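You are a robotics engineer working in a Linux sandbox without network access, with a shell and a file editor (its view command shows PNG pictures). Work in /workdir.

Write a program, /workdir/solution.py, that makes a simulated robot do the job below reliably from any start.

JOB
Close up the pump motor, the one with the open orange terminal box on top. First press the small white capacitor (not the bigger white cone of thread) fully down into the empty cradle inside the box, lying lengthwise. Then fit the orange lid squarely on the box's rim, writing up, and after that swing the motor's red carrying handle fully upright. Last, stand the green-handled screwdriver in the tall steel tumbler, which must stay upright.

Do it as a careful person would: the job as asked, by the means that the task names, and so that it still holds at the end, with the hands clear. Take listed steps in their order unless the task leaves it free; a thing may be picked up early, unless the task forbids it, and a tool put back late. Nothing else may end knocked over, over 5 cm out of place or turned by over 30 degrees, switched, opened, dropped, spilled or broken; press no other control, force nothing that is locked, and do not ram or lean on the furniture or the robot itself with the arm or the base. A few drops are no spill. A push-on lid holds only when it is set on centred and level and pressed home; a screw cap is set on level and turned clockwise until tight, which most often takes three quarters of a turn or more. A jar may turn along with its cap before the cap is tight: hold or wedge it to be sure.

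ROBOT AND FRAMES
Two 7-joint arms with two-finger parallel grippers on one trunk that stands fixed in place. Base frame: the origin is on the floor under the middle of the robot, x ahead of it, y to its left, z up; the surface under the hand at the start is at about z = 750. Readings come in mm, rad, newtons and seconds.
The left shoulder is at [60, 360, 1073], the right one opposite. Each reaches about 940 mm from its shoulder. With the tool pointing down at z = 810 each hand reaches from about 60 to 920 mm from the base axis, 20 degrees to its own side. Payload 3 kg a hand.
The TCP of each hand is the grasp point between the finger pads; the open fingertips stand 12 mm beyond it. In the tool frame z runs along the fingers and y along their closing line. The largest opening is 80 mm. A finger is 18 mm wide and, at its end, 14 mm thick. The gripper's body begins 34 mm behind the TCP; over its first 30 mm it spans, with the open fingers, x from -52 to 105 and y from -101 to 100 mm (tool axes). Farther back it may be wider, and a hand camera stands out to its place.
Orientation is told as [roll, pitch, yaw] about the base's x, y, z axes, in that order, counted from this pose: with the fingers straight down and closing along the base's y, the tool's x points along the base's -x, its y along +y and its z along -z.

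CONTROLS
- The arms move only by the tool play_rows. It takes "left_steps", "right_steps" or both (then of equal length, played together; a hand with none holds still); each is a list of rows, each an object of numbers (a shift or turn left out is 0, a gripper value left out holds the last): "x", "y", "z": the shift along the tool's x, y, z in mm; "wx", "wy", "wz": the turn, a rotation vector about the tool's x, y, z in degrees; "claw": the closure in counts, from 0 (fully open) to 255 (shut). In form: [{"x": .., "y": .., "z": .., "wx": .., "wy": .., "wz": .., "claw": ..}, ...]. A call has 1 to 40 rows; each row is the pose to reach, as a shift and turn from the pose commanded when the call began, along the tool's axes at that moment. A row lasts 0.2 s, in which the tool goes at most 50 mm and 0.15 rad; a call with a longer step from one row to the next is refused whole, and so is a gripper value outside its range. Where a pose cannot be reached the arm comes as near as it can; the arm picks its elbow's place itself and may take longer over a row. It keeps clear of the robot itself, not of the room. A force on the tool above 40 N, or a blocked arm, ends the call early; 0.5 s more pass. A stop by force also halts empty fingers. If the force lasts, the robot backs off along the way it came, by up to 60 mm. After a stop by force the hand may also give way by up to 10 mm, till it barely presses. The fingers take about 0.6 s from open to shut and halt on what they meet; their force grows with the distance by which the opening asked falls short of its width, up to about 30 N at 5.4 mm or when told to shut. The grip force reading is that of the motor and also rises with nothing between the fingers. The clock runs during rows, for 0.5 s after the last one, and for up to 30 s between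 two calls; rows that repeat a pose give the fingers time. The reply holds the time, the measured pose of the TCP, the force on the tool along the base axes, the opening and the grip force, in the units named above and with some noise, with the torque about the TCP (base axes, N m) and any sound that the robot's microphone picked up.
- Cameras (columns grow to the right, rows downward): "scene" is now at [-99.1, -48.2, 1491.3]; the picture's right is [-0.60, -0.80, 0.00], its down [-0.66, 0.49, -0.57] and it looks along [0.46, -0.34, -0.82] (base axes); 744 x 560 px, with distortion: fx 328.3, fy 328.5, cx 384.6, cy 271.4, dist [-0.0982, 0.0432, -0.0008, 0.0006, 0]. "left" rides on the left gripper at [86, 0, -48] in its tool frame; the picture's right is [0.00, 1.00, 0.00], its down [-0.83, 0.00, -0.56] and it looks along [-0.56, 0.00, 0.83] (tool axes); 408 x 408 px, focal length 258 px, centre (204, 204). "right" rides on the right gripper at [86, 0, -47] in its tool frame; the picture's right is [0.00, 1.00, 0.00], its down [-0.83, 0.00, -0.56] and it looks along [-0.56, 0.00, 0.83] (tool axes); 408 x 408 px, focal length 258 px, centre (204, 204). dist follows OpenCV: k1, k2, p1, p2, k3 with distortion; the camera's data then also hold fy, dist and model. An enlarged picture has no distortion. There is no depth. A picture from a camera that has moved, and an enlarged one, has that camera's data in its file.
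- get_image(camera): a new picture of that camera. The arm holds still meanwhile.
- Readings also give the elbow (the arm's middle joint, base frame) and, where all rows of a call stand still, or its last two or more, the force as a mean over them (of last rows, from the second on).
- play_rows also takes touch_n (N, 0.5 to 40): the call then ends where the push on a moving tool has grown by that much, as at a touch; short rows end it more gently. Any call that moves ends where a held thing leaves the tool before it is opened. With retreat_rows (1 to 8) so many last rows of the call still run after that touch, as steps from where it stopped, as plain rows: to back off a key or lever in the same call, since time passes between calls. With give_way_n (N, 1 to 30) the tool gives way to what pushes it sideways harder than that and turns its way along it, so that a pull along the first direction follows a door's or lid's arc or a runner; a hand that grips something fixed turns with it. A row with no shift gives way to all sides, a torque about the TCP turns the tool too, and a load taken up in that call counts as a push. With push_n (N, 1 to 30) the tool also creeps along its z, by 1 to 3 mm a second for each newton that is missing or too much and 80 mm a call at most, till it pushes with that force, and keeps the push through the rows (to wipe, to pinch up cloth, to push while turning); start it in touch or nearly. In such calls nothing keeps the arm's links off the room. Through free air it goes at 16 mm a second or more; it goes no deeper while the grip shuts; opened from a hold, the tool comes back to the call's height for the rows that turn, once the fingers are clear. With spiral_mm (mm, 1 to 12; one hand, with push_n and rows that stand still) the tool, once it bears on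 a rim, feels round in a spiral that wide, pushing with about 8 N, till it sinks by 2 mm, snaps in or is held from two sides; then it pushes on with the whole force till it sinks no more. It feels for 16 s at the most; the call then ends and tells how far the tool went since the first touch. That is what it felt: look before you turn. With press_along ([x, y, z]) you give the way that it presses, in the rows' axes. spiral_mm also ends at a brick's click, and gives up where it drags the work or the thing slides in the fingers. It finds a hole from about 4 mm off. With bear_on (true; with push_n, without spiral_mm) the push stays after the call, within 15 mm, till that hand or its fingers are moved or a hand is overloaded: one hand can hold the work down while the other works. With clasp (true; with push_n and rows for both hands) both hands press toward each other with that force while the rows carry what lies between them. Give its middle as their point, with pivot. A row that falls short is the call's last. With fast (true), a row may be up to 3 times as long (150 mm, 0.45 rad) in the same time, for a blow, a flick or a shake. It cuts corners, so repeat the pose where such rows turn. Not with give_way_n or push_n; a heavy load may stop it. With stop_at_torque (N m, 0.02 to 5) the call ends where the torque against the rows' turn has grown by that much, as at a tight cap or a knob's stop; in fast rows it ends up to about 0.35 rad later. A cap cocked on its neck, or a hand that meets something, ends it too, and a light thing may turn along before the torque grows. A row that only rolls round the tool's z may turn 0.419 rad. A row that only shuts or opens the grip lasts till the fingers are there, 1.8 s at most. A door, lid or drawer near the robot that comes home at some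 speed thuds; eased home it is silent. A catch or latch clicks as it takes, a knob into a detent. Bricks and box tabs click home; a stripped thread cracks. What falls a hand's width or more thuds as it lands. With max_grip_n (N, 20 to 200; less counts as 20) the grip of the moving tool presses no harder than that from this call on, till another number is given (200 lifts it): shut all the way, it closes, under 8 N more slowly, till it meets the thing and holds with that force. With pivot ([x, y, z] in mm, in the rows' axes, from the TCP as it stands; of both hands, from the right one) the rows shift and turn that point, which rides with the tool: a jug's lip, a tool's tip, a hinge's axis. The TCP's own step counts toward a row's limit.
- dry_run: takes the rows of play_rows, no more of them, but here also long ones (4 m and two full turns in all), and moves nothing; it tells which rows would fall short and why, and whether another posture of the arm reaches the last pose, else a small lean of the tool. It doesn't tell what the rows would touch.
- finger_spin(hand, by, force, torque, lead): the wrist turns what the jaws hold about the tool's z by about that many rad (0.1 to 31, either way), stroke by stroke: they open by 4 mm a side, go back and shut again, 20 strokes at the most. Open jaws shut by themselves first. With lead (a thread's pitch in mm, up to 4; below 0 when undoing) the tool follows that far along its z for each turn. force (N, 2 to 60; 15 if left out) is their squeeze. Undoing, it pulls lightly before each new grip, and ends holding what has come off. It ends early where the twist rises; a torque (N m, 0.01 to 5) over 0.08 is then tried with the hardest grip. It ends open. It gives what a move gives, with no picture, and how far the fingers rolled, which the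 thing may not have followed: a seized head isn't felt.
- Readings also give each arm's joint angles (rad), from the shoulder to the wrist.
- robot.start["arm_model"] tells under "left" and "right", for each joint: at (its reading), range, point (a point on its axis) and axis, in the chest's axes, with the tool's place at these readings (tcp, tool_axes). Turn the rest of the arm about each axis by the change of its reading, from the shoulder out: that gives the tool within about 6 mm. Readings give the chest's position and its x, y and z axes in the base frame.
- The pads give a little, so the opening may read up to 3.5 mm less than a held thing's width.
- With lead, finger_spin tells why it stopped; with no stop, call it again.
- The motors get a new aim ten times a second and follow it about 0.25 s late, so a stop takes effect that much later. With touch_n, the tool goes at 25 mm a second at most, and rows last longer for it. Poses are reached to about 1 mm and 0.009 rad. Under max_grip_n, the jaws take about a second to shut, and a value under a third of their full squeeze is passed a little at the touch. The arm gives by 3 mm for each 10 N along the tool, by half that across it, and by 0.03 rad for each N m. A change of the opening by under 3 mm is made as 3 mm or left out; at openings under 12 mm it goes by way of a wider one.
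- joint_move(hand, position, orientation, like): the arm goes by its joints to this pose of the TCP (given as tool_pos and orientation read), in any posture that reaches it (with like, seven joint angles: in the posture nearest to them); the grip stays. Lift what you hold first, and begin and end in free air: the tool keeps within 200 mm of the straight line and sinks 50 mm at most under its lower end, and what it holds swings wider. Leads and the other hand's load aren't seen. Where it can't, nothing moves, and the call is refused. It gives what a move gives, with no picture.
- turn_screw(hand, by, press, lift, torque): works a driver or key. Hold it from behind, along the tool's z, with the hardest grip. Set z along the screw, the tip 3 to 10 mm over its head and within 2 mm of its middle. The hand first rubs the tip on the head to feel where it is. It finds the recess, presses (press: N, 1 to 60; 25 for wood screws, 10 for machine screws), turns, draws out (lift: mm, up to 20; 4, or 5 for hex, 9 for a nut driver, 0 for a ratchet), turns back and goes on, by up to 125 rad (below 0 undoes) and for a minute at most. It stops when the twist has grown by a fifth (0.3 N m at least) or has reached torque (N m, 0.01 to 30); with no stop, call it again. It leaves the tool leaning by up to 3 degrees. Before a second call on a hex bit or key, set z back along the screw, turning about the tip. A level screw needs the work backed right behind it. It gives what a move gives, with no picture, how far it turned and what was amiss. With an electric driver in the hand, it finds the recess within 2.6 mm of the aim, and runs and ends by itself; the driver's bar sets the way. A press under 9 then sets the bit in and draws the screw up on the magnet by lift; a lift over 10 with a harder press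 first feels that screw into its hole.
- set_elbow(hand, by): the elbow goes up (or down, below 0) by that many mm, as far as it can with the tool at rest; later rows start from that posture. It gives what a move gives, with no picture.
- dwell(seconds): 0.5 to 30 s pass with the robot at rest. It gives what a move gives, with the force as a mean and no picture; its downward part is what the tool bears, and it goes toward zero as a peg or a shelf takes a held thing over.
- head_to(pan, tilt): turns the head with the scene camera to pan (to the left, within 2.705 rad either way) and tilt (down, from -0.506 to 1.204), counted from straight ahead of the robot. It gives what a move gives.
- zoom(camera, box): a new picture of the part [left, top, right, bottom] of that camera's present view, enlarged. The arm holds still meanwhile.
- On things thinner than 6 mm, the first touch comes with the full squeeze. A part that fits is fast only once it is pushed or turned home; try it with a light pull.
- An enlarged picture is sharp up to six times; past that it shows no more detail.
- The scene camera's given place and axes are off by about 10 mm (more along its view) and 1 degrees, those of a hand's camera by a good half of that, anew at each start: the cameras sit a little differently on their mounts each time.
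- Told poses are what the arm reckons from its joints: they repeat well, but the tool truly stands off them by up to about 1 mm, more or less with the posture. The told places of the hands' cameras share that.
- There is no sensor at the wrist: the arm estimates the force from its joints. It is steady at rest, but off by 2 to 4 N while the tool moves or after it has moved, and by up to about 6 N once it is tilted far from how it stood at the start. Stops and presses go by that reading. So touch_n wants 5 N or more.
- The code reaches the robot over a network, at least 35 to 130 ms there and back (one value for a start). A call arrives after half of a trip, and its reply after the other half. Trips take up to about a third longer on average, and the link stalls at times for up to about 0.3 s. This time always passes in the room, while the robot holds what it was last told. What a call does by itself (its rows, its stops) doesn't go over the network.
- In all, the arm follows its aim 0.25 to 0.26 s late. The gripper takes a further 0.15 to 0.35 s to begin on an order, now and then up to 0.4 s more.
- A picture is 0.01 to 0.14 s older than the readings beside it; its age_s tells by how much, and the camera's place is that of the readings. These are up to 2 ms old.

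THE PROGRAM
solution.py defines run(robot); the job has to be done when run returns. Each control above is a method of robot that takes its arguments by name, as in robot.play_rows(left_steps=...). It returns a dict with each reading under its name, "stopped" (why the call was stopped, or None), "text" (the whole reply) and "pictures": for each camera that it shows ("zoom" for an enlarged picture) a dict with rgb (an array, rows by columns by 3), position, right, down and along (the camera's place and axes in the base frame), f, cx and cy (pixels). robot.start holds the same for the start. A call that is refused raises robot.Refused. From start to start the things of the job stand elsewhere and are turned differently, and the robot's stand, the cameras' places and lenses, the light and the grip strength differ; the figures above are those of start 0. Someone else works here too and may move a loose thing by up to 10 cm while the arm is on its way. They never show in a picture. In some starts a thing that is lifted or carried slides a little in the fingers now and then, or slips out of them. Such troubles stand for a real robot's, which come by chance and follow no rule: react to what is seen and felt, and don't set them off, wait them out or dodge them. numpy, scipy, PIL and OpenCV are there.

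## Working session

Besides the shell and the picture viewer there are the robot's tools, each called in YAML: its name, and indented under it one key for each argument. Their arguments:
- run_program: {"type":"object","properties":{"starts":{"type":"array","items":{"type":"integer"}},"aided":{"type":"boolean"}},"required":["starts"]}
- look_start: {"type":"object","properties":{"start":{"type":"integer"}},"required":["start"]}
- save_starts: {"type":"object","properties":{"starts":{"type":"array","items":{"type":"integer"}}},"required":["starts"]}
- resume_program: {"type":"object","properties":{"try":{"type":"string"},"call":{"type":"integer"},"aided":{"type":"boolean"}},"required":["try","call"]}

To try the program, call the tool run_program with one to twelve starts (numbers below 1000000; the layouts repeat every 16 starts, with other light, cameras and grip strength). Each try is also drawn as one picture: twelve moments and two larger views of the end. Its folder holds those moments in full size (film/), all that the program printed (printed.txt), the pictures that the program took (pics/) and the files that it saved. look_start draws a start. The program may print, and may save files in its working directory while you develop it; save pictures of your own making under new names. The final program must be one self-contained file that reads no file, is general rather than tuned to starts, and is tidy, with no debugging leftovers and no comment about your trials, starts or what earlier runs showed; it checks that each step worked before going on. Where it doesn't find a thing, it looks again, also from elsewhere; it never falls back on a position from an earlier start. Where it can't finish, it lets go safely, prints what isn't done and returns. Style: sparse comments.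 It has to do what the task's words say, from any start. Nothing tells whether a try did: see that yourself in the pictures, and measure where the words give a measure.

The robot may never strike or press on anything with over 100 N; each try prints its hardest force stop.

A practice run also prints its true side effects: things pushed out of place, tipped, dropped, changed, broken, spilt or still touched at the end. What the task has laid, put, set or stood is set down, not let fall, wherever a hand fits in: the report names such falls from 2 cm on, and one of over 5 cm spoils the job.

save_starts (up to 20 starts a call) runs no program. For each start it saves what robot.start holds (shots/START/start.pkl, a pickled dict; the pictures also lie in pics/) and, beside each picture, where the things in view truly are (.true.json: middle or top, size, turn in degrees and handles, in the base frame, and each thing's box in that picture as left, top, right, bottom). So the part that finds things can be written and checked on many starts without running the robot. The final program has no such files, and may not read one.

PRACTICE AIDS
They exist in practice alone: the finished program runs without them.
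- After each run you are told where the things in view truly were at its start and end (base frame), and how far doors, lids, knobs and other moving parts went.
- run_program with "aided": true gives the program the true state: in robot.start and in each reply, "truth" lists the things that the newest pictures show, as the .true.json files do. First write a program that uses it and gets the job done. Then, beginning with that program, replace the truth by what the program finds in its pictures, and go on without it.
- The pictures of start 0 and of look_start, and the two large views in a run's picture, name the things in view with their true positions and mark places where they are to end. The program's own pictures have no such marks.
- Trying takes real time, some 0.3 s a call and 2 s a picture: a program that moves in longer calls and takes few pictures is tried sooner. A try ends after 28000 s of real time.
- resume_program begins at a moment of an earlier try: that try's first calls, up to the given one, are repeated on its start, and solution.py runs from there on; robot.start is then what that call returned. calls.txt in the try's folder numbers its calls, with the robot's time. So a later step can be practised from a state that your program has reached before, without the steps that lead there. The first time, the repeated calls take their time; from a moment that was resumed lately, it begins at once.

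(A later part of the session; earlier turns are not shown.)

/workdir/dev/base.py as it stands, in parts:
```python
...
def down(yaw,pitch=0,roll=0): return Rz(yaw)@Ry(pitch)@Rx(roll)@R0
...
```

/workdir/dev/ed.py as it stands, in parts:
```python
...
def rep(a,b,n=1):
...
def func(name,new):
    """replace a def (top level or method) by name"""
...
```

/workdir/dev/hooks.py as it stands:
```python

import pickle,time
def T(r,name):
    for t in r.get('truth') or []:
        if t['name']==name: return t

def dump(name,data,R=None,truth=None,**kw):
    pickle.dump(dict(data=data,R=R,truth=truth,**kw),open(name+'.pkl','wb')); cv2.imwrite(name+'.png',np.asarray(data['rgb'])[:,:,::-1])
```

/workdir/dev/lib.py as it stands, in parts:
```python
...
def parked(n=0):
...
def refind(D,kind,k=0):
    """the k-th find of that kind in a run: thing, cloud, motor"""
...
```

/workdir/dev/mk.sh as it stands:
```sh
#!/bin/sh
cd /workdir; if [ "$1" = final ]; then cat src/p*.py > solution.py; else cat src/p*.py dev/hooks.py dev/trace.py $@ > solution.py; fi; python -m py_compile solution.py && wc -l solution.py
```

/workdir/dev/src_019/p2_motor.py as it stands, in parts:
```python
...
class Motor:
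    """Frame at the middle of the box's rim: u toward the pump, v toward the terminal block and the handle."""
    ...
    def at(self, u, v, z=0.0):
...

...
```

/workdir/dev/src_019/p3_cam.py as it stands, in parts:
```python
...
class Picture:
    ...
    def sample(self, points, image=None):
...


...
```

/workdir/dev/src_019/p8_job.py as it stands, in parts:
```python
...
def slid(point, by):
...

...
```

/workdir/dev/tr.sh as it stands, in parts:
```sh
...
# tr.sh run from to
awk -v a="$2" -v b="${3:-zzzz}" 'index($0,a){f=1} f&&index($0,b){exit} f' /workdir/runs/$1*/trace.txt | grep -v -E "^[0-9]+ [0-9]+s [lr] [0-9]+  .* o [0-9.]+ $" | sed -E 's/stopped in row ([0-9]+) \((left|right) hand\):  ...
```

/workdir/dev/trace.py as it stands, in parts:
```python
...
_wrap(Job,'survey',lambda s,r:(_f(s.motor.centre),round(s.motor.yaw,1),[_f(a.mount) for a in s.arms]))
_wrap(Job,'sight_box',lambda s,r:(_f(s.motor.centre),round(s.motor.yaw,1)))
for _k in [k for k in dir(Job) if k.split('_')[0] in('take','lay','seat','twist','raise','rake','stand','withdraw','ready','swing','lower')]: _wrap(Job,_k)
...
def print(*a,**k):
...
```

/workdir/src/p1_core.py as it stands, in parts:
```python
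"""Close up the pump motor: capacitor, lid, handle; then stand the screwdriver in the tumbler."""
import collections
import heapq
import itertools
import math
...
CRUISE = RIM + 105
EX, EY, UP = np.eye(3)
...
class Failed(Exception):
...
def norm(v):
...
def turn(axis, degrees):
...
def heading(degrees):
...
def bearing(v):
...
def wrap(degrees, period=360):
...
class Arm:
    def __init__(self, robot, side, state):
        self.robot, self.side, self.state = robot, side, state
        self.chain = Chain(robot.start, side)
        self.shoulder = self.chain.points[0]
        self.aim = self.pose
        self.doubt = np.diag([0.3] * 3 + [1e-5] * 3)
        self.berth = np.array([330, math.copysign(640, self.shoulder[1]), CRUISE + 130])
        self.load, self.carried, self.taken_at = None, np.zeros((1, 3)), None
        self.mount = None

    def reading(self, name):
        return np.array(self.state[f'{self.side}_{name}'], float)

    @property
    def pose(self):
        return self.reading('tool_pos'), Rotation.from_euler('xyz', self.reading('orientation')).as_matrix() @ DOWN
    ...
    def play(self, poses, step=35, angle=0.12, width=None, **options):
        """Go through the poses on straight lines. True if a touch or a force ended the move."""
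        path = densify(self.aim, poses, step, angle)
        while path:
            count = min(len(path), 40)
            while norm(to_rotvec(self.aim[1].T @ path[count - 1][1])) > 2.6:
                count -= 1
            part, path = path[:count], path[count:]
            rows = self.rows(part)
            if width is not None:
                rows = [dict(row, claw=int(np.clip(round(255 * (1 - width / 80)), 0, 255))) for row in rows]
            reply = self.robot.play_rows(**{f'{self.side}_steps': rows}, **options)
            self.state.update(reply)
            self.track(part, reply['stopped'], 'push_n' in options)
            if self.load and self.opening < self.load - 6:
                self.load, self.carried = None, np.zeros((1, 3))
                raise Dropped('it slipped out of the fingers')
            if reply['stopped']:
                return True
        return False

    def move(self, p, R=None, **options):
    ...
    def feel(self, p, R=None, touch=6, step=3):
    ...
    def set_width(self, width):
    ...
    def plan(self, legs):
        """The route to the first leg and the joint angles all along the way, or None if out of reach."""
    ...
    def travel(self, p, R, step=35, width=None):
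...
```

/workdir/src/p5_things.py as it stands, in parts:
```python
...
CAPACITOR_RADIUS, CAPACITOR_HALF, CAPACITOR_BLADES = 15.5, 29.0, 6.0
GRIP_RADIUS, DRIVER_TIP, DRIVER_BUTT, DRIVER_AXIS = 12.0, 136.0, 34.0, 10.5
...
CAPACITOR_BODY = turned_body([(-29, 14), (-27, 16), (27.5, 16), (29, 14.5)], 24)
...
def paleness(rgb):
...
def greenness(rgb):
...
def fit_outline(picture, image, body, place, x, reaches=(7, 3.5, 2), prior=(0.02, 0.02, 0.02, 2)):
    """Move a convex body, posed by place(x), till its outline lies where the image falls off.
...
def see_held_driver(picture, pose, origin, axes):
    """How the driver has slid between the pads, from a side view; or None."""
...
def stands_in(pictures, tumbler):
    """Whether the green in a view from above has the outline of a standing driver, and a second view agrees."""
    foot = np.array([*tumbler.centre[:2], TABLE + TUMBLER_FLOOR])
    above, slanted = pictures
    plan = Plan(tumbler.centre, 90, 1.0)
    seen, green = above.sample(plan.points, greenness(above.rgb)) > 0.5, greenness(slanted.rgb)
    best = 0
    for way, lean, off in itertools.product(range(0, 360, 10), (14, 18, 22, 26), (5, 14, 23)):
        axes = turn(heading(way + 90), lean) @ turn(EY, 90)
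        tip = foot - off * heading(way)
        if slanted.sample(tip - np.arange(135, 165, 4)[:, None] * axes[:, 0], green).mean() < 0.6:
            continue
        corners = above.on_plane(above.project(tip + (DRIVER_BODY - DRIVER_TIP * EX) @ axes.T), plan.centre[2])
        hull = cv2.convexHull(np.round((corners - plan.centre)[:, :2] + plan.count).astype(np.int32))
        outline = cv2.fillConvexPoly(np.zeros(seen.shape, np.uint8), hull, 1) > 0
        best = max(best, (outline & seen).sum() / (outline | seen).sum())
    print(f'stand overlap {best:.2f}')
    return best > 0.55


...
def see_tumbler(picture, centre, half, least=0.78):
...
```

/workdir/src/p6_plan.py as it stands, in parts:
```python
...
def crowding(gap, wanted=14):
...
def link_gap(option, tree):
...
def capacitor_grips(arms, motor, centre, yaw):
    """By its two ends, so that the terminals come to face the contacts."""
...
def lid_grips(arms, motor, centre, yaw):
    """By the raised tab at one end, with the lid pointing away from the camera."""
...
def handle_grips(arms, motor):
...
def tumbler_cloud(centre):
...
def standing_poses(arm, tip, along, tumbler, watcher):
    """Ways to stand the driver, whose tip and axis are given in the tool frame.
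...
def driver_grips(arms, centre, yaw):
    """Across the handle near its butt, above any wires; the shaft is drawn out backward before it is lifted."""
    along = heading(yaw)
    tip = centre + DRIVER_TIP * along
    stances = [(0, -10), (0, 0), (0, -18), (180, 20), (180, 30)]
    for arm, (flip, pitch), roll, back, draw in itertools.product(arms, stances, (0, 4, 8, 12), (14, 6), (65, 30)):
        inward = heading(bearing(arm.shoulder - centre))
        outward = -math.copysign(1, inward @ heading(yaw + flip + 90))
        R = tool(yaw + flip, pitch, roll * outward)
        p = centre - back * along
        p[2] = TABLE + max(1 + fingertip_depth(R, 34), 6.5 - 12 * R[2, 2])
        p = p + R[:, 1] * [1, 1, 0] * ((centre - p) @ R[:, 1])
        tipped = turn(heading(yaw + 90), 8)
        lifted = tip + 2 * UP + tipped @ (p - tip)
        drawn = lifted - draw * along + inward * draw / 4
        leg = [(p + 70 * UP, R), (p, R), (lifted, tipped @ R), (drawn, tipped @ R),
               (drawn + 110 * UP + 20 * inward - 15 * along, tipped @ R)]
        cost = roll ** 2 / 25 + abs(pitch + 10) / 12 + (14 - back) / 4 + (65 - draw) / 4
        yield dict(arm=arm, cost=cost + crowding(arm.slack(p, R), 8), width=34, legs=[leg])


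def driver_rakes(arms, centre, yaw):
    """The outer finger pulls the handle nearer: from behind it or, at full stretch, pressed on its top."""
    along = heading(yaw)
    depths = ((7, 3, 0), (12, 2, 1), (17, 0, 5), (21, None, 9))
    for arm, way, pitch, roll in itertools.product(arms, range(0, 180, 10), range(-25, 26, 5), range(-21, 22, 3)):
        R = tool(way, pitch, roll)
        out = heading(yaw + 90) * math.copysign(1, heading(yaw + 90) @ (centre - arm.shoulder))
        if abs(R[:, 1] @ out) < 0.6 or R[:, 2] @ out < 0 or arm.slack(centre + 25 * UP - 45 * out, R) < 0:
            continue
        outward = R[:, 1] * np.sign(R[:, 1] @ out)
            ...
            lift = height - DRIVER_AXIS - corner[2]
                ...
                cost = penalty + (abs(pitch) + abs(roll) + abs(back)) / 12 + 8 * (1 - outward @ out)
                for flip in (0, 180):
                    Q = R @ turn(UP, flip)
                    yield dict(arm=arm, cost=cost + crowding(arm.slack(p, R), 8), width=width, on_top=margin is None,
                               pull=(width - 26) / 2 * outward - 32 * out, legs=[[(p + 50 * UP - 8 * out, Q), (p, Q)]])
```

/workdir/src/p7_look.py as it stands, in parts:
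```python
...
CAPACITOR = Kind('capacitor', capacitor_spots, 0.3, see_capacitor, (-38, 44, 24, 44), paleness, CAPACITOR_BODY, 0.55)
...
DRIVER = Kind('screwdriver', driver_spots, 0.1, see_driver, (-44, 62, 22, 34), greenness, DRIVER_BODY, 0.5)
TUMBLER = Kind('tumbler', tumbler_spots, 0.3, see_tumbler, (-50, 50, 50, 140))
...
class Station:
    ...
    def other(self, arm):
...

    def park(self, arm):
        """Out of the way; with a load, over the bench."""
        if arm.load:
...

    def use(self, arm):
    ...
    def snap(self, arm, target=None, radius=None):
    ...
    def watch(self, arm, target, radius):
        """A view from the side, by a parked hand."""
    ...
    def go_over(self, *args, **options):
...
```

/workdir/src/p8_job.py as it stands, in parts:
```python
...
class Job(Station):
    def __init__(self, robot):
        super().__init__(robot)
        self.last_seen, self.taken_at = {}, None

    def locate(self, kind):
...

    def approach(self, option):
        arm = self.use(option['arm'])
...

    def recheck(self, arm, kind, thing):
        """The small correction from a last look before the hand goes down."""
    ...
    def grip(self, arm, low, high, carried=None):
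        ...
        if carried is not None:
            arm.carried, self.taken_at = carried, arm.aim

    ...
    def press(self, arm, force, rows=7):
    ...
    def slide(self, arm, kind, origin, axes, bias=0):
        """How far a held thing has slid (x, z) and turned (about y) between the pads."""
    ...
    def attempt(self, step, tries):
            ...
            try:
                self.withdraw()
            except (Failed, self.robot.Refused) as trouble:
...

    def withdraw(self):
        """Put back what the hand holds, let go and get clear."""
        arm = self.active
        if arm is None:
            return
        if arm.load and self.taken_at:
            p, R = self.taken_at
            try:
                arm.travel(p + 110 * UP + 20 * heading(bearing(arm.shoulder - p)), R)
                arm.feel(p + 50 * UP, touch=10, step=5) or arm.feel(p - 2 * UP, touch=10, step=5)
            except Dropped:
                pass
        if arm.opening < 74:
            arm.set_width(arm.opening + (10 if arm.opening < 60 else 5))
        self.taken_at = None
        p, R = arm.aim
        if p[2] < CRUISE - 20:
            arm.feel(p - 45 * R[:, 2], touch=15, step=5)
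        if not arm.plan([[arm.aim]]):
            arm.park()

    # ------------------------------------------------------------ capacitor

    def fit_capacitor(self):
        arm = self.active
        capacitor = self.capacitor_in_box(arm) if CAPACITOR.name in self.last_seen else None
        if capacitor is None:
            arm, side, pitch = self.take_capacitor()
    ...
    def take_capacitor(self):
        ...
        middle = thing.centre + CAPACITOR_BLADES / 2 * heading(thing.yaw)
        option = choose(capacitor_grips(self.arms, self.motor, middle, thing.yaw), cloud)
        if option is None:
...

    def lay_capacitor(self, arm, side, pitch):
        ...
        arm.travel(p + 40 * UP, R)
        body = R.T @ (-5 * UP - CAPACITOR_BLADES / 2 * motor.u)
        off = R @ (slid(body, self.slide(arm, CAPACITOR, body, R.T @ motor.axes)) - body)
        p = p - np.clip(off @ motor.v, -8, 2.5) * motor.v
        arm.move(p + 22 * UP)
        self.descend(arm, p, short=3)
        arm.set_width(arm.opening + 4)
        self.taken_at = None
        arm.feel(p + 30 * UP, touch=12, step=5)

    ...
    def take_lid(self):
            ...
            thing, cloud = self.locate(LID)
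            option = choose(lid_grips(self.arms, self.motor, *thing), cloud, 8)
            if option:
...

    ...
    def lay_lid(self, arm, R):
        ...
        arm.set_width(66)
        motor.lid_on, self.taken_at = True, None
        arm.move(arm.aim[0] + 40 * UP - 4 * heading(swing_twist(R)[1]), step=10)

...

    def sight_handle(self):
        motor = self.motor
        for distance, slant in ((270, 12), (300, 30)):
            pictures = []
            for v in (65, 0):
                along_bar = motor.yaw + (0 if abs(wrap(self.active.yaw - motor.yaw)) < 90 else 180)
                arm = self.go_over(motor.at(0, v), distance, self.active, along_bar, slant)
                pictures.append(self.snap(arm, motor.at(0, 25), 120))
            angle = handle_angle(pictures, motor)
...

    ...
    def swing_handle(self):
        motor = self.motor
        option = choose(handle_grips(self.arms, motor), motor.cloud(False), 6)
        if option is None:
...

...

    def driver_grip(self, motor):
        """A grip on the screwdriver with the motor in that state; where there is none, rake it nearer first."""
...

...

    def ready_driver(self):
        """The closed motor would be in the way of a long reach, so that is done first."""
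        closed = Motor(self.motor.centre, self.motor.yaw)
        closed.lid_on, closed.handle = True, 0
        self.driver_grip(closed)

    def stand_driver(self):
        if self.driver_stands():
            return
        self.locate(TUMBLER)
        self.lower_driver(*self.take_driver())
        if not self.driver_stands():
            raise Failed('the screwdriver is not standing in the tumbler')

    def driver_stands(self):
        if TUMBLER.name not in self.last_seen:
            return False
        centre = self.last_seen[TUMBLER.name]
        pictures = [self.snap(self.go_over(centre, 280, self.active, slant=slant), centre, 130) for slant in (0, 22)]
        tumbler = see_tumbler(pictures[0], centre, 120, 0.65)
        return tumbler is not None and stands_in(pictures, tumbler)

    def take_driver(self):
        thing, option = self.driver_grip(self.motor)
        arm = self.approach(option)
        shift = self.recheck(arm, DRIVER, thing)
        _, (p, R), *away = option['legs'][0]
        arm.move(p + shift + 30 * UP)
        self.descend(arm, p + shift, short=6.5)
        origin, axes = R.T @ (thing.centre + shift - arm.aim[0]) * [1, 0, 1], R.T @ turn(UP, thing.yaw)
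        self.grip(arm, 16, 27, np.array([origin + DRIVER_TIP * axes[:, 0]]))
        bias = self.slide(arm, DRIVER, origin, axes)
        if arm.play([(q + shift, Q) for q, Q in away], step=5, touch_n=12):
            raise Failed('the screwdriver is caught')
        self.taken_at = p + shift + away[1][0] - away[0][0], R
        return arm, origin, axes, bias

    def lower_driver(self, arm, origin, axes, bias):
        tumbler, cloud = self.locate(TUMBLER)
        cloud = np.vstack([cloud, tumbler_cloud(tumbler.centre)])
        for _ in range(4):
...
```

```bash
cd /workdir/dev; cat > e.py <<'E'
from ed import *
rep("""    seen, green = above.sample(plan.points, greenness(above.rgb)) > 0.5, greenness(slanted.rgb)
    best = 0
""","""    labels = cv2.connectedComponents((above.sample(plan.points, greenness(above.rgb)) > 0.5).astype(np.uint8))[1]
    seen = labels == 1 + np.bincount(labels.ravel(), minlength=2)[1:].argmax()
    green, best = greenness(slanted.rgb), 0
""")
rep("best > 0.55","best > 0.66")
rep("self.last_seen, self.taken_at = {}, None","self.last_seen, self.blocked = {}, []\n        self.at_tumbler, self.driver_hold = None, None")
rep("            arm.carried, self.taken_at = carried, arm.aim","            arm.carried, arm.taken_at = carried, arm.aim")
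rep("        self.load, self.carried = None, np.zeros((1, 3))\n        self.move(self.aim[0], width=width)","        self.drop_load()\n        self.move(self.aim[0], width=width)")
rep("                self.load, self.carried = None, np.zeros((1, 3))\n","                self.drop_load()\n")
rep("        self.load, self.carried, self.taken_at = None, np.zeros((1, 3)), None\n        self.mount = None\n",
"""        self.mount = None
        self.drop_load()

    def drop_load(self):
        \"\"\"A load is known by the opening, its outermost points in the tool frame and the pose it was taken at.\"\"\"
        self.load, self.carried, self.taken_at = None, np.zeros((1, 3)), None
""")
rep("        arm.set_width(arm.opening + 4)\n        self.taken_at = None\n","        arm.set_width(arm.opening + 4)\n")
rep("motor.lid_on, self.taken_at = True, None","motor.lid_on = True")
func('approach','''
    def choose(self, options, cloud, least=3):
        """Poses where the hand has met something unseen come last."""
        def retried(option):
            p, R = option['legs'][0][1]
            return any(norm(p - q) < 7 and norm(np.cross(R[:, 1], Q[:, 1])) < 0.3 for q, Q in self.blocked)

        return choose((dict(option, cost=option['cost'] + 30 * retried(option)) for option in options), cloud, least)

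    def approach(self, option):
        arm = self.use(option['arm'])
        arm.travel(*option['legs'][0][0], width=option['width'])
        return arm
''')
func('descend','''
    def descend(self, arm, p, short=1.5):
        if arm.feel(p, step=5) and norm(arm.pose[0] - p) > short:
            self.blocked.append((p, arm.aim[1]))
            raise Failed('something is in the way of the hand')
''')
rep("option = choose(capacitor_grips(","option = self.choose(capacitor_grips(")
rep("option = choose(lid_grips(self","option = self.choose(lid_grips(self")
rep("option = choose(handle_grips(self.arms, motor)","option = self.choose(handle_grips([arm for arm in self.arms if not arm.load], motor)")
func('slide','''
    def capacitor_slide(self, arm, origin, axes):
        """How far it has slid between the pads, in the base frame."""
        picture, (p, R) = self.snap(arm), arm.pose

        def place(by):
            return p + R @ slid(origin, by), R @ turn(EY, by[2]) @ axes

        by, share = fit_outline(picture, paleness(picture.rgb), CAPACITOR_BODY, place, np.zeros(3),
                                (10, 6, 3.5, 2), (0.1, 10, 0.1, 1))
        print(f'in hand {by.round(1)} share {share:.2f}')
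        return R @ (slid(origin, by) - origin) * (share > 0.3)
''')
rep("""        body = R.T @ (-5 * UP - CAPACITOR_BLADES / 2 * motor.u)
        off = R @ (slid(body, self.slide(arm, CAPACITOR, body, R.T @ motor.axes)) - body)
""","""        off = self.capacitor_slide(arm, R.T @ (-5 * UP - CAPACITOR_BLADES / 2 * motor.u), R.T @ motor.axes)
""")
func('withdraw','''
    def withdraw(self):
        """Put back what the hand holds, let go and get clear."""
        arm = self.active
        if arm is None:
            return
        if arm.taken_at:
            p, R = arm.taken_at
            with contextlib.suppress(Dropped):
                arm.travel(p + 110 * UP + 20 * heading(bearing(arm.shoulder - p)), R)
                if not arm.feel(p + 50 * UP, touch=10, step=5):
                    arm.feel(p - 2 * UP, touch=10, step=5)
        if arm.opening < 74:
            arm.set_width(arm.opening + (10 if arm.opening < 60 else 5))
        p, R = arm.aim
        if p[2] < CRUISE - 20:
            arm.feel(p - 45 * R[:, 2], touch=15, step=5)
        if not arm.plan([[arm.aim]]):
            self.park(arm)

    def finish(self):
        for arm in self.arms:
            if arm.load:
                self.use(arm)
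                self.withdraw()
        self.use(None)
''')
rep("import collections\n","import collections\nimport contextlib\n")
rep("""                along_bar = motor.yaw + (0 if abs(wrap(self.active.yaw - motor.yaw)) < 90 else 180)
                arm = self.go_over(motor.at(0, v), distance, self.active, along_bar, slant)
""","""                along_bar = motor.yaw + (0 if abs(wrap(arm.yaw - motor.yaw)) < 90 else 180)
                self.go_over(motor.at(0, v), distance, arm, along_bar, slant)
""")
rep("""    def sight_handle(self):
        motor = self.motor
""","""    def sight_handle(self):
        motor, arm = self.motor, self.free_arm()
""")
rep("""    def park(self, arm):
""","""    def free_arm(self):
        return min(self.arms, key=lambda arm: (bool(arm.load), arm is not self.active))

    def park(self, arm):
""")
s=open('/workdir/src/p8_job.py').read()
s=s[:s.index("    def driver_grip(self, motor):")]+'''    def ready_driver(self):
        """Where the upright handle would bar the long reach to it, one hand takes it beforehand."""
        motor = self.motor
        closed = Motor(motor.centre, motor.yaw)
        closed.lid_on, closed.handle = True, 0
        for _ in range(5):
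            thing, cloud = self.locate(DRIVER)
            if self.choose(driver_grips(self.arms, *thing), np.vstack([cloud, closed.cloud()])):
                return
            spare = [arm for arm in self.arms if choose(handle_grips([self.other(arm)], motor), motor.cloud(False), 6)]
            option = self.choose(driver_grips(spare, *thing), cloud)
            if option:
                self.take_driver(thing, option)
                return
            self.rake_driver(thing, cloud)

    def driver_grip(self):
        for _ in range(4):
            thing, cloud = self.locate(DRIVER)
            option = self.choose(driver_grips(self.arms, *thing), cloud)
            if option:
                return thing, option
            self.rake_driver(thing, cloud)
        raise Failed('no room to grip the screwdriver')

    def rake_driver(self, thing, cloud):
        slack = max(min(option['arm'].slack(*pose) for pose in option['legs'][0])
                    for option in driver_grips(self.arms, *thing))
        option = self.choose(driver_rakes(self.arms, *thing, np.clip(14 - slack, 12, 32)), cloud, 0)
        if option is None:
            raise Failed('the screwdriver is out of reach')
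        arm = self.approach(option)
        p = option['legs'][0][1][0] + self.recheck(arm, DRIVER, thing)
        arm.move(p + 18 * UP)
        self.descend(arm, p - 4 * option['on_top'] * UP, short=9 if option['on_top'] else 5)
        print('rake', slack, p, arm.pose[0], option['on_top'])
        if option['on_top']:
            self.press(arm, 6, 3)
        p = arm.aim[0]
        for part in np.arange(1, 7) / 6:
            arm.move(p + part * option['pull'], step=3, width=option['width'] - part * option['closing'])
        arm.set_width(arm.opening + 6)
        arm.shift(30 * UP, step=5)

    def take_driver(self, thing, option):
        arm = self.approach(option)
        shift = self.recheck(arm, DRIVER, thing)
        _, (p, R), *away = option['legs'][0]
        arm.move(p + shift + 30 * UP)
        self.descend(arm, p + shift, short=3)
        origin, axes = R.T @ (thing.centre + shift - arm.aim[0]) * [1, 0, 1], R.T @ turn(UP, thing.yaw)
        self.driver_hold = origin, axes
        self.grip(arm, 16, 27, np.array([origin + DRIVER_TIP * axes[:, 0]]))
        if arm.play([(q + shift, Q) for q, Q in away], step=5, touch_n=12):
            raise Failed('the screwdriver is caught')
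        arm.taken_at = p + shift + away[1][0] - away[0][0], R
        return arm

    def stand_driver(self):
        arm = next((arm for arm in self.arms if arm.load), None)
        if arm is None and self.driver_stands():
            return
        tumbler, cloud = self.locate(TUMBLER)
        arm = arm or self.take_driver(*self.driver_grip())
        for _ in range(3):
            tumbler = self.sight_tumbler(arm, tumbler)
            if self.lower_driver(arm, tumbler, np.vstack([cloud, tumbler_cloud(tumbler.centre)])):
                break
        else:
            raise Failed("the tip does not meet the tumbler's floor")
        if not self.driver_stands():
            raise Failed('the screwdriver is not standing in the tumbler')

    def driver_stands(self):
        if TUMBLER.name not in self.last_seen:
            return False
        centre, arm = self.last_seen[TUMBLER.name], self.free_arm()
        pictures = [self.snap(self.go_over(centre, 280, arm, slant=slant), centre, 130) for slant in (0, 22)]
        tumbler = see_tumbler(pictures[0], centre, 120, 0.65)
        return tumbler is not None and stands_in(pictures, tumbler)

    def sight_tumbler(self, arm, tumbler):
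        """A last look, past the driver in the hand."""
        for beside in (80, -80, 0):
            self.go_over(tumbler.centre, 300, arm, beside=beside)
            seen = see_tumbler(self.snap(arm, tumbler.centre, 160), tumbler.centre, 150)
            if seen:
                self.last_seen[TUMBLER.name] = seen.centre
                return seen
        raise Failed('the tumbler is not to be seen')

    def hover_driver(self, arm, tumbler, cloud):
        """Bring the tip over the tumbler, allowing for how the driver now lies in the hand. Gives the way down."""
        watcher = self.other(arm)
        for _ in range(4):
            origin, axes = self.driver_hold
            tip = arm.carried[0]
            stand = choose(standing_poses(arm, tip, axes[:, 0], tumbler.centre, watcher.berth), cloud)
            if stand is None:
                raise Failed('no room at the tumbler')
            self.use(arm).travel(*stand['legs'][0][0])
            by = see_held_driver(self.watch(watcher, arm.pose[0] - 30 * UP, 130), arm.pose, origin, axes)
            if by is not None:
                self.driver_hold = origin, axes = slid(origin, by), turn(EY, by[2]) @ axes
                arm.carried = np.array([origin + DRIVER_TIP * axes[:, 0]])
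            if norm(arm.carried[0] - tip) < 14:
                return [(p + R @ (tip - arm.carried[0]), R) for p, R in stand['legs'][0]]
        raise Failed('the screwdriver keeps sliding in the fingers')

    def lower_driver(self, arm, tumbler, cloud):
        over, entered, leaning, (floor, R), _ = self.hover_driver(arm, tumbler, cloud)
        touched = arm.play([over, entered, leaning, (floor - 12 * UP, R)], step=5, touch_n=6)
        print('stand', touched, arm.pose[0] - floor)
        if not touched or norm(arm.pose[0] - floor) > 12:
            arm.play([entered] * int(arm.aim[0][2] < entered[0][2]) + [over], step=10)
            return False
        for width in (26, 34, 44, 60):
            arm.set_width(width)
        arm.shift(-55 * arm.aim[1][:, 2], step=12)
        return True


def run(robot):
    job = Job(robot)
    steps = [('finding the motor', job.survey, 2), ('the capacitor', job.fit_capacitor, 6), ('the lid', job.fit_lid, 6),
             (None, job.ready_driver, 4), ('the handle', job.raise_handle, 4), ('the screwdriver', job.stand_driver, 6)]
    for n, (name, step, tries) in enumerate(steps):
        if not job.attempt(step, tries) and name:
            print('Not done:', ', '.join(name for name, _, _ in steps[n:] if name))
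            break
    job.attempt(job.finish, 2)
'''
open('/workdir/src/p8_job.py','w').write(s)
rep("def driver_rakes(arms, centre, yaw):","def driver_rakes(arms, centre, yaw, distance):")
rep("""                    yield dict(arm=arm, cost=cost + crowding(arm.slack(p, R), 8), width=width, on_top=margin is None,
                               pull=(width - 26) / 2 * outward - 32 * out, legs=[[(p + 50 * UP - 8 * out, Q), (p, Q)]])""",
"""                    yield dict(arm=arm, cost=cost + crowding(arm.slack(p, R), 8), width=width, on_top=margin is None,
                               closing=closing, pull=closing / 2 * outward - (distance + (margin or 0)) * out,
                               legs=[[(p + 50 * UP - 8 * out, Q), (p, Q)]])""")
rep("""                for flip in (0, 180):
                    Q =""","""                closing = min(width - 28, 1.5 * distance)
                for flip in (0, 180):
                    Q =""")
E
python e.py; sed -i "s/_wrap(Job,'sight_box'/_wrap(Job,'sight_tumbler',lambda s,r:_f(r.centre))\n_wrap(Job,'sight_box'/" trace.py; ./mk.sh; cat > t.py <<'E'
exec(open('/workdir/dev/lib.py').read())
arms=parked(11)
for D,k in (('019_start43',0),('019_start43',1),('019_start43',3),('019_start40',0),('019_start40',1),('019_start34',0),('019_start34',1),('019_start46',0),('019_start33',0)):
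    thing,cl,mo,ps=refind(D,DRIVER,k); mo.lid_on=True; cloud=np.vstack([cl,mo.cloud()])
    slack=max(min(o['arm'].slack(*pose) for pose in o['legs'][0]) for o in driver_grips(arms,*thing))
    print('---',D,k,thing,round(slack))
    t0=time.time()
    for o in (choose(driver_grips(arms,*thing),cloud), slack<0 and choose(driver_rakes(arms,*thing,np.clip(14-slack,12,32)),cloud,0)):
        if o: print(o['arm'].side,round(o['cost'],1),o['legs'][0][1][0].round(),o['legs'][0][1][1][:,2].round(2),round(link_gap(o,cKDTree(cloud))),{k:o[k] for k in o if k in('width','on_top','pull','closing')},round(time.time()-t0,1))
        else: print(o)
E
python t.py
```

```text
1789 solution.py
--- 019_start43 0 Thing(centre=array([ 899.8, -135.8,  760.5]), yaw=270.2) -35
None
right 11.9 [ 857. -135.  778.] [ 0.15  0.17 -0.97] 28 {'width': 80, 'on_top': True, 'closing': np.float64(48.0), 'pull': array([-8.3 , -0.11,  3.75])} 3.0
--- 019_start43 1 Thing(centre=array([ 874.7, -135.5,  760.5]), yaw=273.9) -10
None
right 8.2 [ 854. -168.  775.] [ 0.13 -0.02 -0.99] 27 {'width': 80, 'on_top': False, 'closing': np.float64(36.42569060689084), 'pull': array([-8.54,  7.4 ,  1.9 ])} 8.0
--- 019_start43 3 Thing(centre=array([ 843.5, -137.9,  760.5]), yaw=285.3) 22
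right 3.4 [ 839. -125.  768.] [ 0.13  0.04 -0.99] 15 {'width': 34} 0.3
False
--- 019_start40 0 Thing(centre=array([849.2, -87. , 760.5]), yaw=269.9) -3
None
right 4.2 [824. -56. 774.] [ 0.09  0.25 -0.96] 35 {'width': 80, 'on_top': False, 'closing': np.float64(24.91872392916224), 'pull': array([-6.36, -2.13,  0.65])} 2.6
--- 019_start40 1 Thing(centre=array([823. , -87.6, 760.5]), yaw=273.9) 23
right 3.4 [821. -74. 768.] [ 0.14  0.01 -0.99] 32 {'width': 34} 0.1
False
--- 019_start34 0 Thing(centre=array([850.6,  14.9, 760.5]), yaw=270.2) -2
None
left 5.1 [825.  23. 775.] [ 0.12 -0.41 -0.91] 43 {'width': 80, 'on_top': False, 'closing': np.float64(24.557208094575287), 'pull': array([-6.3 ,  2.07,  0.64])} 1.2
--- 019_start34 1 Thing(centre=array([824.4,   9.1, 760.5]), yaw=286.2) 32
left 3.3 [820.  23. 767.] [ 0.14 -0.48 -0.87] 39 {'width': 34} 0.1
False
--- 019_start46 0 Thing(centre=array([850.7,  14.3, 760.5]), yaw=270.1) -3
None
left 5.1 [825.  22. 775.] [ 0.12 -0.41 -0.91] 42 {'width': 80, 'on_top': False, 'closing': np.float64(25.14610970317341), 'pull': array([-6.4 ,  2.15,  0.66])} 1.3
--- 019_start33 0 Thing(centre=array([850.5, 114.8, 760.5]), yaw=270.3) 24
left 5.9 [849. 129. 770.] [ 0.12 -0.5  -0.86] 42 {'width': 34} 0.2
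False
```

```bash
cd /workdir/dev; cat > e.py <<'E'
from ed import *
rep("stances, (0, 4, 8, 12), (14, 6), (65, 30)):","stances, (0, 4, 8), (14, 6), (65, 30)):")
rep("np.clip(14 - slack, 12, 32)","np.clip(12 - slack, 12, 32)")
E
python e.py; ./mk.sh; python t.py | grep -v False
```

```text
1789 solution.py
--- 019_start43 0 Thing(centre=array([ 899.8, -135.8,  760.5]), yaw=270.2) -47
None
right 11.9 [ 857. -135.  778.] [ 0.15  0.17 -0.97] 28 {'width': 80, 'on_top': True, 'closing': np.float64(48.0), 'pull': array([-8.3 , -0.11,  3.75])} 2.6
--- 019_start43 1 Thing(centre=array([ 874.7, -135.5,  760.5]), yaw=273.9) -22
None
--- 019_start43 3 Thing(centre=array([ 843.5, -137.9,  760.5]), yaw=285.3) 10
right 3.4 [ 839. -125.  768.] [ 0.13  0.04 -0.99] 15 {'width': 34} 0.2
--- 019_start40 0 Thing(centre=array([849.2, -87. , 760.5]), yaw=269.9) -14
None
--- 019_start40 1 Thing(centre=array([823. , -87.6, 760.5]), yaw=273.9) 11
right 3.4 [821. -74. 768.] [ 0.14  0.01 -0.99] 32 {'width': 34} 0.1
--- 019_start34 0 Thing(centre=array([850.6,  14.9, 760.5]), yaw=270.2) -13
None
--- 019_start34 1 Thing(centre=array([824.4,   9.1, 760.5]), yaw=286.2) 24
left 3.3 [820.  23. 767.] [ 0.14 -0.48 -0.87] 39 {'width': 34} 0.1
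--- 019_start46 0 Thing(centre=array([850.7,  14.3, 760.5]), yaw=270.1) -13
None
--- 019_start33 0 Thing(centre=array([850.5, 114.8, 760.5]), yaw=270.3) 14
left 5.9 [849. 129. 770.] [ 0.12 -0.5  -0.86] 42 {'width': 34} 0.3
```

run_program:
  starts: [33,34,38,40,43,44]
  aided: true

```text
start 33: the program ran to its end; ended at 319 s after 176 calls; force stops 0; side effects: none; picture: runs/021_start33/film.png
truly, at the start (base frame, mm): new capacitor middle [616.0, 421.0, 766.0], turned -144.0 degrees; capacitor cradle top [515.0, 118.0, 869.0], turned -79.0 degrees; terminal box lid middle [510.0, 307.0, 763.0], turned -33.0 degrees; terminal box rim top [529.0, 121.0, 902.0], turned -79.0 degrees; carrying handle middle [586.0, 132.0, 862.0], turned to -110.0 degrees (shut -110.0, open 0.0); green screwdriver middle [850.0, 61.0, 760.0], turned -90.0 degrees; steel tumbler middle [486.0, -243.0, 808.0], turned 105.0 degrees; pump motor middle [533.0, 103.0, 826.0], turned -79.0 degrees; rusty casing bolt middle [514.0, 423.0, 753.0], turned 90.0 degrees; white thread middle [466.0, -104.0, 751.0]; casing bolt middle [546.0, 452.0, 753.0], turned -34.0 degrees; casing bolt middle [496.0, 411.0, 753.0], turned 124.0 degrees; thick cotton string middle [499.0, -92.0, 752.0]; 13 mm steel nut middle [480.0, 395.0, 753.0], turned -90.0 degrees; motor fan middle [516.0, 190.0, 812.0], turned to 0.0 degrees (shut 0.0, open 360.0); cotton string middle [579.0, 504.0, 752.0]
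truly, at the end (base frame, mm): capacitor cradle top [515.0, 118.0, 869.0], turned -79.0 degrees; terminal box lid middle [529.0, 120.0, 912.0], turned -79.0 degrees; terminal box rim top [529.0, 121.0, 902.0], turned -79.0 degrees; carrying handle middle [530.0, 121.0, 945.0], turned to -0.8 degrees (shut -110.0, open 0.0); green screwdriver middle [482.0, -248.0, 834.0], turned 31.0 degrees; steel tumbler middle [489.0, -242.0, 808.0], turned 105.0 degrees; brass impeller middle [485.0, 502.0, 757.0], turned -90.0 degrees; ceiling fan cover middle [561.0, 672.0, 771.0], turned -90.0 degrees
truly, parts that move: carrying handle turns from -110 (shut) to 0 (open) degrees: -110 at the start, -110 to 0 on the way, -0.8 at the end; motor fan turns from 0 (shut) to 360 (open) degrees: 0 at the start, 0 to 0 on the way, -0 at the end; pliers handle turns from 0 (shut) to 30 (open) degrees: -0 at the start, -0 to -0 on the way, -0 at the end
stand_driver: the screwdriver is not standing in the tumbler

start 34: the program ran to its end; ended at 396 s after 209 calls; force stops 0; side effects: none; picture: runs/021_start34/film.png
truly, at the start (base frame, mm): new capacitor middle [700.0, 168.0, 766.0], turned -90.0 degrees; capacitor cradle top [515.0, 18.0, 869.0], turned -79.0 degrees; terminal box lid middle [496.0, 191.0, 763.0], turned -4.0 degrees; terminal box rim top [529.0, 21.0, 902.0], turned -79.0 degrees; carrying handle middle [586.0, 32.0, 862.0], turned to -110.0 degrees (shut -110.0, open 0.0); green screwdriver middle [850.0, -39.0, 760.0], turned -90.0 degrees; steel tumbler middle [511.0, -286.0, 807.0], turned -90.0 degrees; motor fan middle [516.0, 90.0, 812.0], turned to 0.0 degrees (shut 0.0, open 360.0); black motor cable middle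 [595.0, 56.0, 809.0]; rusty casing bolt middle [514.0, 323.0, 753.0], turned 90.0 degrees; casing bolt middle [496.0, 311.0, 753.0], turned 124.0 degrees; 13 mm steel nut middle [480.0, 295.0, 753.0], turned -90.0 degrees; shaft seal middle [656.0, 233.0, 753.0], turned -90.0 degrees; casing bolt middle [546.0, 352.0, 753.0], turned -34.0 degrees; lid screw middle [628.0, 139.0, 753.0], turned 62.0 degrees; lid screw middle [639.0, 146.0, 753.0], turned -118.0 degrees
truly, at the end (base frame, mm): capacitor cradle top [515.0, 18.0, 869.0], turned -79.0 degrees; terminal box lid middle [529.0, 20.0, 912.0], turned -79.0 degrees; terminal box rim top [529.0, 21.0, 902.0], turned -79.0 degrees; carrying handle middle [531.0, 21.0, 945.0], turned to -2.0 degrees (shut -110.0, open 0.0); green screwdriver middle [505.0, -293.0, 833.0], turned 42.0 degrees; steel tumbler middle [511.0, -286.0, 807.0], turned -90.0 degrees; yellow screwdriver middle [588.0, -560.0, 762.0], turned 3.0 degrees
truly, parts that move: carrying handle turns from -110 (shut) to 0 (open) degrees: -110 at the start, -110 to 0 on the way, -2 at the end; motor fan turns from 0 (shut) to 360 (open) degrees: 0 at the start, 0 to 0 on the way, -0 at the end; pliers handle turns from 0 (shut) to 30 (open) degrees: -0 at the start, -0 to -0 on the way, -0 at the end; cooler motor shaft turns from 0 (shut) to 360 (open) degrees: -0 at the start, -0 to -0 on the way, -0 at the end

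start 38: the program ran to its end; ended at 310 s after 171 calls; force stops 0; side effects: none; picture: runs/021_start38/film.png
truly, at the start (base frame, mm): new capacitor middle [700.0, 268.0, 766.0], turned -90.0 degrees; capacitor cradle top [515.0, 118.0, 869.0], turned -79.0 degrees; terminal box lid middle [537.0, 296.0, 763.0], turned 49.0 degrees; terminal box rim top [529.0, 121.0, 902.0], turned -79.0 degrees; carrying handle middle [586.0, 132.0, 862.0], turned to -110.0 degrees (shut -110.0, open 0.0); green screwdriver middle [850.0, 61.0, 760.0], turned -90.0 degrees; steel tumbler middle [511.0, -186.0, 807.0], turned -90.0 degrees; motor fan middle [516.0, 190.0, 812.0], turned to 0.0 degrees (shut 0.0, open 360.0); 13 mm steel nut middle [480.0, 395.0, 753.0], turned -90.0 degrees; casing bolt middle [496.0, 411.0, 753.0], turned 124.0 degrees; rusty casing bolt middle [514.0, 423.0, 753.0], turned 90.0 degrees; brass impeller middle [485.0, 502.0, 757.0], turned -90.0 degrees; casing bolt middle [546.0, 452.0, 753.0], turned -34.0 degrees; pump motor middle [533.0, 102.0, 826.0], turned -79.0 degrees; black motor cable middle [595.0, 156.0, 809.0]; cotton string middle [564.0, 519.0, 753.0]
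truly, at the end (base frame, mm): capacitor cradle top [515.0, 118.0, 869.0], turned -79.0 degrees; terminal box lid middle [529.0, 122.0, 912.0], turned 101.0 degrees; terminal box rim top [529.0, 121.0, 902.0], turned -79.0 degrees; carrying handle middle [530.0, 121.0, 945.0], turned to -0.5 degrees (shut -110.0, open 0.0); green screwdriver middle [511.0, -176.0, 832.0], turned -104.0 degrees; steel tumbler middle [511.0, -186.0, 807.0], turned -90.0 degrees; brass impeller middle [485.0, 502.0, 757.0], turned -90.0 degrees; ceiling fan cover middle [561.0, 672.0, 771.0], turned -90.0 degrees
truly, parts that move: carrying handle turns from -110 (shut) to 0 (open) degrees: -110 at the start, -110 to 0 on the way, -0.5 at the end; motor fan turns from 0 (shut) to 360 (open) degrees: 0 at the start, 0 to 0 on the way, -0 at the end; pliers handle turns from 0 (shut) to 30 (open) degrees: -0 at the start, -0 to -0 on the way, -0 at the end

start 40: the program ran to its end; ended at 371 s after 206 calls; force stops 0; side effects: none; picture: runs/021_start40/film.png
truly, at the start (base frame, mm): new capacitor middle [700.0, 68.0, 766.0], turned -90.0 degrees; capacitor cradle top [515.0, -82.0, 869.0], turned -79.0 degrees; terminal box lid middle [502.0, 69.0, 763.0], turned -176.0 degrees; terminal box rim top [529.0, -79.0, 902.0], turned -79.0 degrees; carrying handle middle [586.0, -68.0, 862.0], turned to -110.0 degrees (shut -110.0, open 0.0); green screwdriver middle [850.0, -139.0, 760.0], turned -90.0 degrees; steel tumbler middle [486.0, -416.0, 807.0], turned -84.0 degrees; motor fan middle [516.0, -10.0, 812.0], turned to 0.0 degrees (shut 0.0, open 360.0); black motor cable middle [595.0, -44.0, 809.0]; shaft seal middle [656.0, 133.0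, 753.0], turned -90.0 degrees; lid screw middle [628.0, 39.0, 753.0], turned 62.0 degrees; lid screw middle [639.0, 46.0, 753.0], turned -118.0 degrees; pump motor middle [533.0, -97.0, 826.0], turned -79.0 degrees; rusty casing bolt middle [514.0, 223.0, 753.0], turned 90.0 degrees; casing bolt middle [496.0, 211.0, 753.0], turned 124.0 degrees; ring spanner middle [723.0, 191.0, 754.0], turned 65.0 degrees
truly, at the end (base frame, mm): capacitor cradle top [515.0, -82.0, 869.0], turned -79.0 degrees; terminal box lid middle [529.0, -80.0, 912.0], turned 101.0 degrees; terminal box rim top [529.0, -79.0, 902.0], turned -79.0 degrees; carrying handle middle [529.0, -79.0, 945.0], turned to -0.0 degrees (shut -110.0, open 0.0); green screwdriver middle [493.0, -424.0, 833.0], turned 138.0 degrees; steel tumbler middle [486.0, -416.0, 807.0], turned -84.0 degrees; yellow screwdriver middle [588.0, -660.0, 762.0], turned 3.0 degrees; 14 mm wrench socket middle [549.0, -593.0, 764.0], turned 129.0 degrees
truly, parts that move: carrying handle turns from -110 (shut) to 0 (open) degrees: -110 at the start, -110 to 0 on the way, -0 at the end; motor fan turns from 0 (shut) to 360 (open) degrees: 0 at the start, 0 to 0 on the way, -0 at the end; pliers handle turns from 0 (shut) to 30 (open) degrees: -0 at the start, -0 to -0 on the way, -0 at the end; cooler motor shaft turns from 0 (shut) to 360 (open) degrees: -0 at the start, -0 to -0 on the way, -0 at the end

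start 43: the program ran to its end; ended at 231 s after 150 calls; force stops 0; side effects: box lid tipped; box lid was dropped, not set down; picture: runs/021_start43/film.png
truly, at the start (base frame, mm): new capacitor middle [750.0, 18.0, 766.0], turned -90.0 degrees; capacitor cradle top [565.0, -132.0, 869.0], turned -79.0 degrees; terminal box lid middle [545.0, 28.0, 763.0], turned 14.0 degrees; terminal box rim top [579.0, -129.0, 902.0], turned -79.0 degrees; carrying handle middle [636.0, -118.0, 862.0], turned to -110.0 degrees (shut -110.0, open 0.0); green screwdriver middle [900.0, -189.0, 760.0], turned -90.0 degrees; steel tumbler middle [535.0, -405.0, 807.0], turned 9.0 degrees; motor fan middle [566.0, -60.0, 812.0], turned to 0.0 degrees (shut 0.0, open 360.0); 13 mm steel nut middle [530.0, 145.0, 753.0], turned -90.0 degrees; casing bolt middle [546.0, 161.0, 753.0], turned 124.0 degrees; rusty casing bolt middle [564.0, 173.0, 753.0], turned 90.0 degrees; white thread middle [516.0, -353.0, 751.0]; thick cotton string middle [549.0, -342.0, 752.0]; casing bolt middle [596.0, 202.0, 753.0], turned -34.0 degrees; pump motor middle [583.0, -148.0, 826.0], turned -79.0 degrees; black motor cable middle [645.0, -94.0, 809.0]
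truly, at the end (base frame, mm): new capacitor middle [565.0, -133.0, 886.0], turned -83.0 degrees; capacitor cradle top [565.0, -132.0, 869.0], turned -79.0 degrees; terminal box lid middle [505.0, 49.0, 763.0], turned -58.0 degrees; terminal box rim top [579.0, -129.0, 902.0], turned -79.0 degrees; carrying handle middle [636.0, -118.0, 862.0], turned to -110.0 degrees (shut -110.0, open 0.0); green screwdriver middle [900.0, -189.0, 760.0], turned -90.0 degrees; steel tumbler middle [535.0, -405.0, 807.0], turned 9.0 degrees
truly, parts that move: carrying handle turns from -110 (shut) to 0 (open) degrees: -110 at the start, -110 to -110 on the way, -110 at the end; motor fan turns from 0 (shut) to 360 (open) degrees: 0 at the start, -0.5 to 0 on the way, -0.5 at the end; pliers handle turns from 0 (shut) to 30 (open) degrees: -0 at the start, -0 to -0 on the way, -0 at the end
fit_lid: it slipped out of the fingers
fit_lid: the lid is no longer where it was
fit_lid: the lid is no longer where it was
fit_lid: the lid is no longer where it was
fit_lid: the lid is no longer where it was
fit_lid: the lid is no longer where it was
Not done: the lid, the handle, the screwdriver

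start 44: the program ran to its end; ended at 280 s after 168 calls; force stops 0; side effects: none; picture: runs/021_start44/film.png
truly, at the start (base frame, mm): new capacitor middle [650.0, 18.0, 766.0], turned -90.0 degrees; capacitor cradle top [465.0, -132.0, 869.0], turned -79.0 degrees; terminal box lid middle [500.0, 65.0, 763.0], turned -90.0 degrees; terminal box rim top [479.0, -129.0, 902.0], turned -79.0 degrees; carrying handle middle [536.0, -118.0, 862.0], turned to -110.0 degrees (shut -110.0, open 0.0); green screwdriver middle [800.0, -189.0, 760.0], turned -90.0 degrees; steel tumbler middle [431.0, -395.0, 807.0], turned 176.0 degrees; white thread cone middle [628.0, -347.0, 777.0], turned -69.0 degrees; teal wire middle [600.0, -338.0, 761.0]; teal wire middle [597.0, -304.0, 760.0]; red pliers middle [572.0, -287.0, 756.0], turned -151.0 degrees; red motor lead middle [654.0, -235.0, 776.0]; pliers handle middle [552.0, -271.0, 756.0], turned to -0.0 degrees (shut 0.0, open 30.0); thin wire offcut middle [534.0, -420.0, 757.0]; rusty 12 mm nut middle [556.0, -409.0, 753.0], turned -21.0 degrees; thin wire offcut middle [525.0, -421.0, 755.0]
truly, at the end (base frame, mm): new capacitor middle [465.0, -132.0, 886.0], turned -80.0 degrees; capacitor cradle top [465.0, -132.0, 869.0], turned -79.0 degrees; terminal box lid middle [479.0, -129.0, 912.0], turned -79.0 degrees; terminal box rim top [479.0, -129.0, 902.0], turned -79.0 degrees; carrying handle middle [479.0, -129.0, 945.0], turned to -0.0 degrees (shut -110.0, open 0.0); green screwdriver middle [424.0, -398.0, 833.0], turned 67.0 degrees; steel tumbler middle [429.0, -389.0, 807.0], turned 175.0 degrees; 14 mm wrench socket middle [499.0, -643.0, 764.0], turned 129.0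 degrees; yellow screwdriver middle [538.0, -710.0, 762.0], turned 3.0 degrees; steel gear middle [513.0, -603.0, 760.0], turned -90.0 degrees; round tin middle [525.0, -622.0, 766.0], turned -90.0 degrees; 17 mm wrench socket middle [543.0, -646.0, 766.0], turned 37.0 degrees; 12 mm wrench socket middle [559.0, -610.0, 769.0], turned -90.0 degrees
truly, parts that move: carrying handle turns from -110 (shut) to 0 (open) degrees: -110 at the start, -110 to 0 on the way, -0 at the end; pliers handle turns from 0 (shut) to 30 (open) degrees: -0 at the start, -0 to -0 on the way, -0 at the end; motor fan turns from 0 (shut) to 360 (open) degrees: 0 at the start, 0 to 0 on the way, -0 at the end; cooler motor shaft turns from 0 (shut) to 360 (open) degrees: -0 at the start, -0 to -0 on the way, -0 at the end
```

```bash
cd /workdir; for d in $(grep -l "slipped" runs/*/trace.txt); do echo "== $d"; grep -B7 -A3 "slipped" $d/trace.txt | sed -E 's/\.0([],])/\1/g; s/, /,/g; s/stopped in row//' | cut -c1-200; done
```

```text
== runs/014_start0/trace.txt
== runs/016_start1/trace.txt
== runs/017_start22/trace.txt
== runs/019_start44/trace.txt
== runs/019_start46/trace.txt
== runs/021_start43/trace.txtgrep: runs/014_start0/trace.txt/trace.txt: Not a directory
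grep: runs/016_start1/trace.txt/trace.txt: Not a directory
grep: runs/017_start22/trace.txt/trace.txt: Not a directory
grep: runs/019_start44/trace.txt/trace.txt: Not a directory
grep: runs/019_start46/trace.txt/trace.txt: Not a directory
grep: runs/021_start43/trace.txt/trace.txt: Not a directory
```

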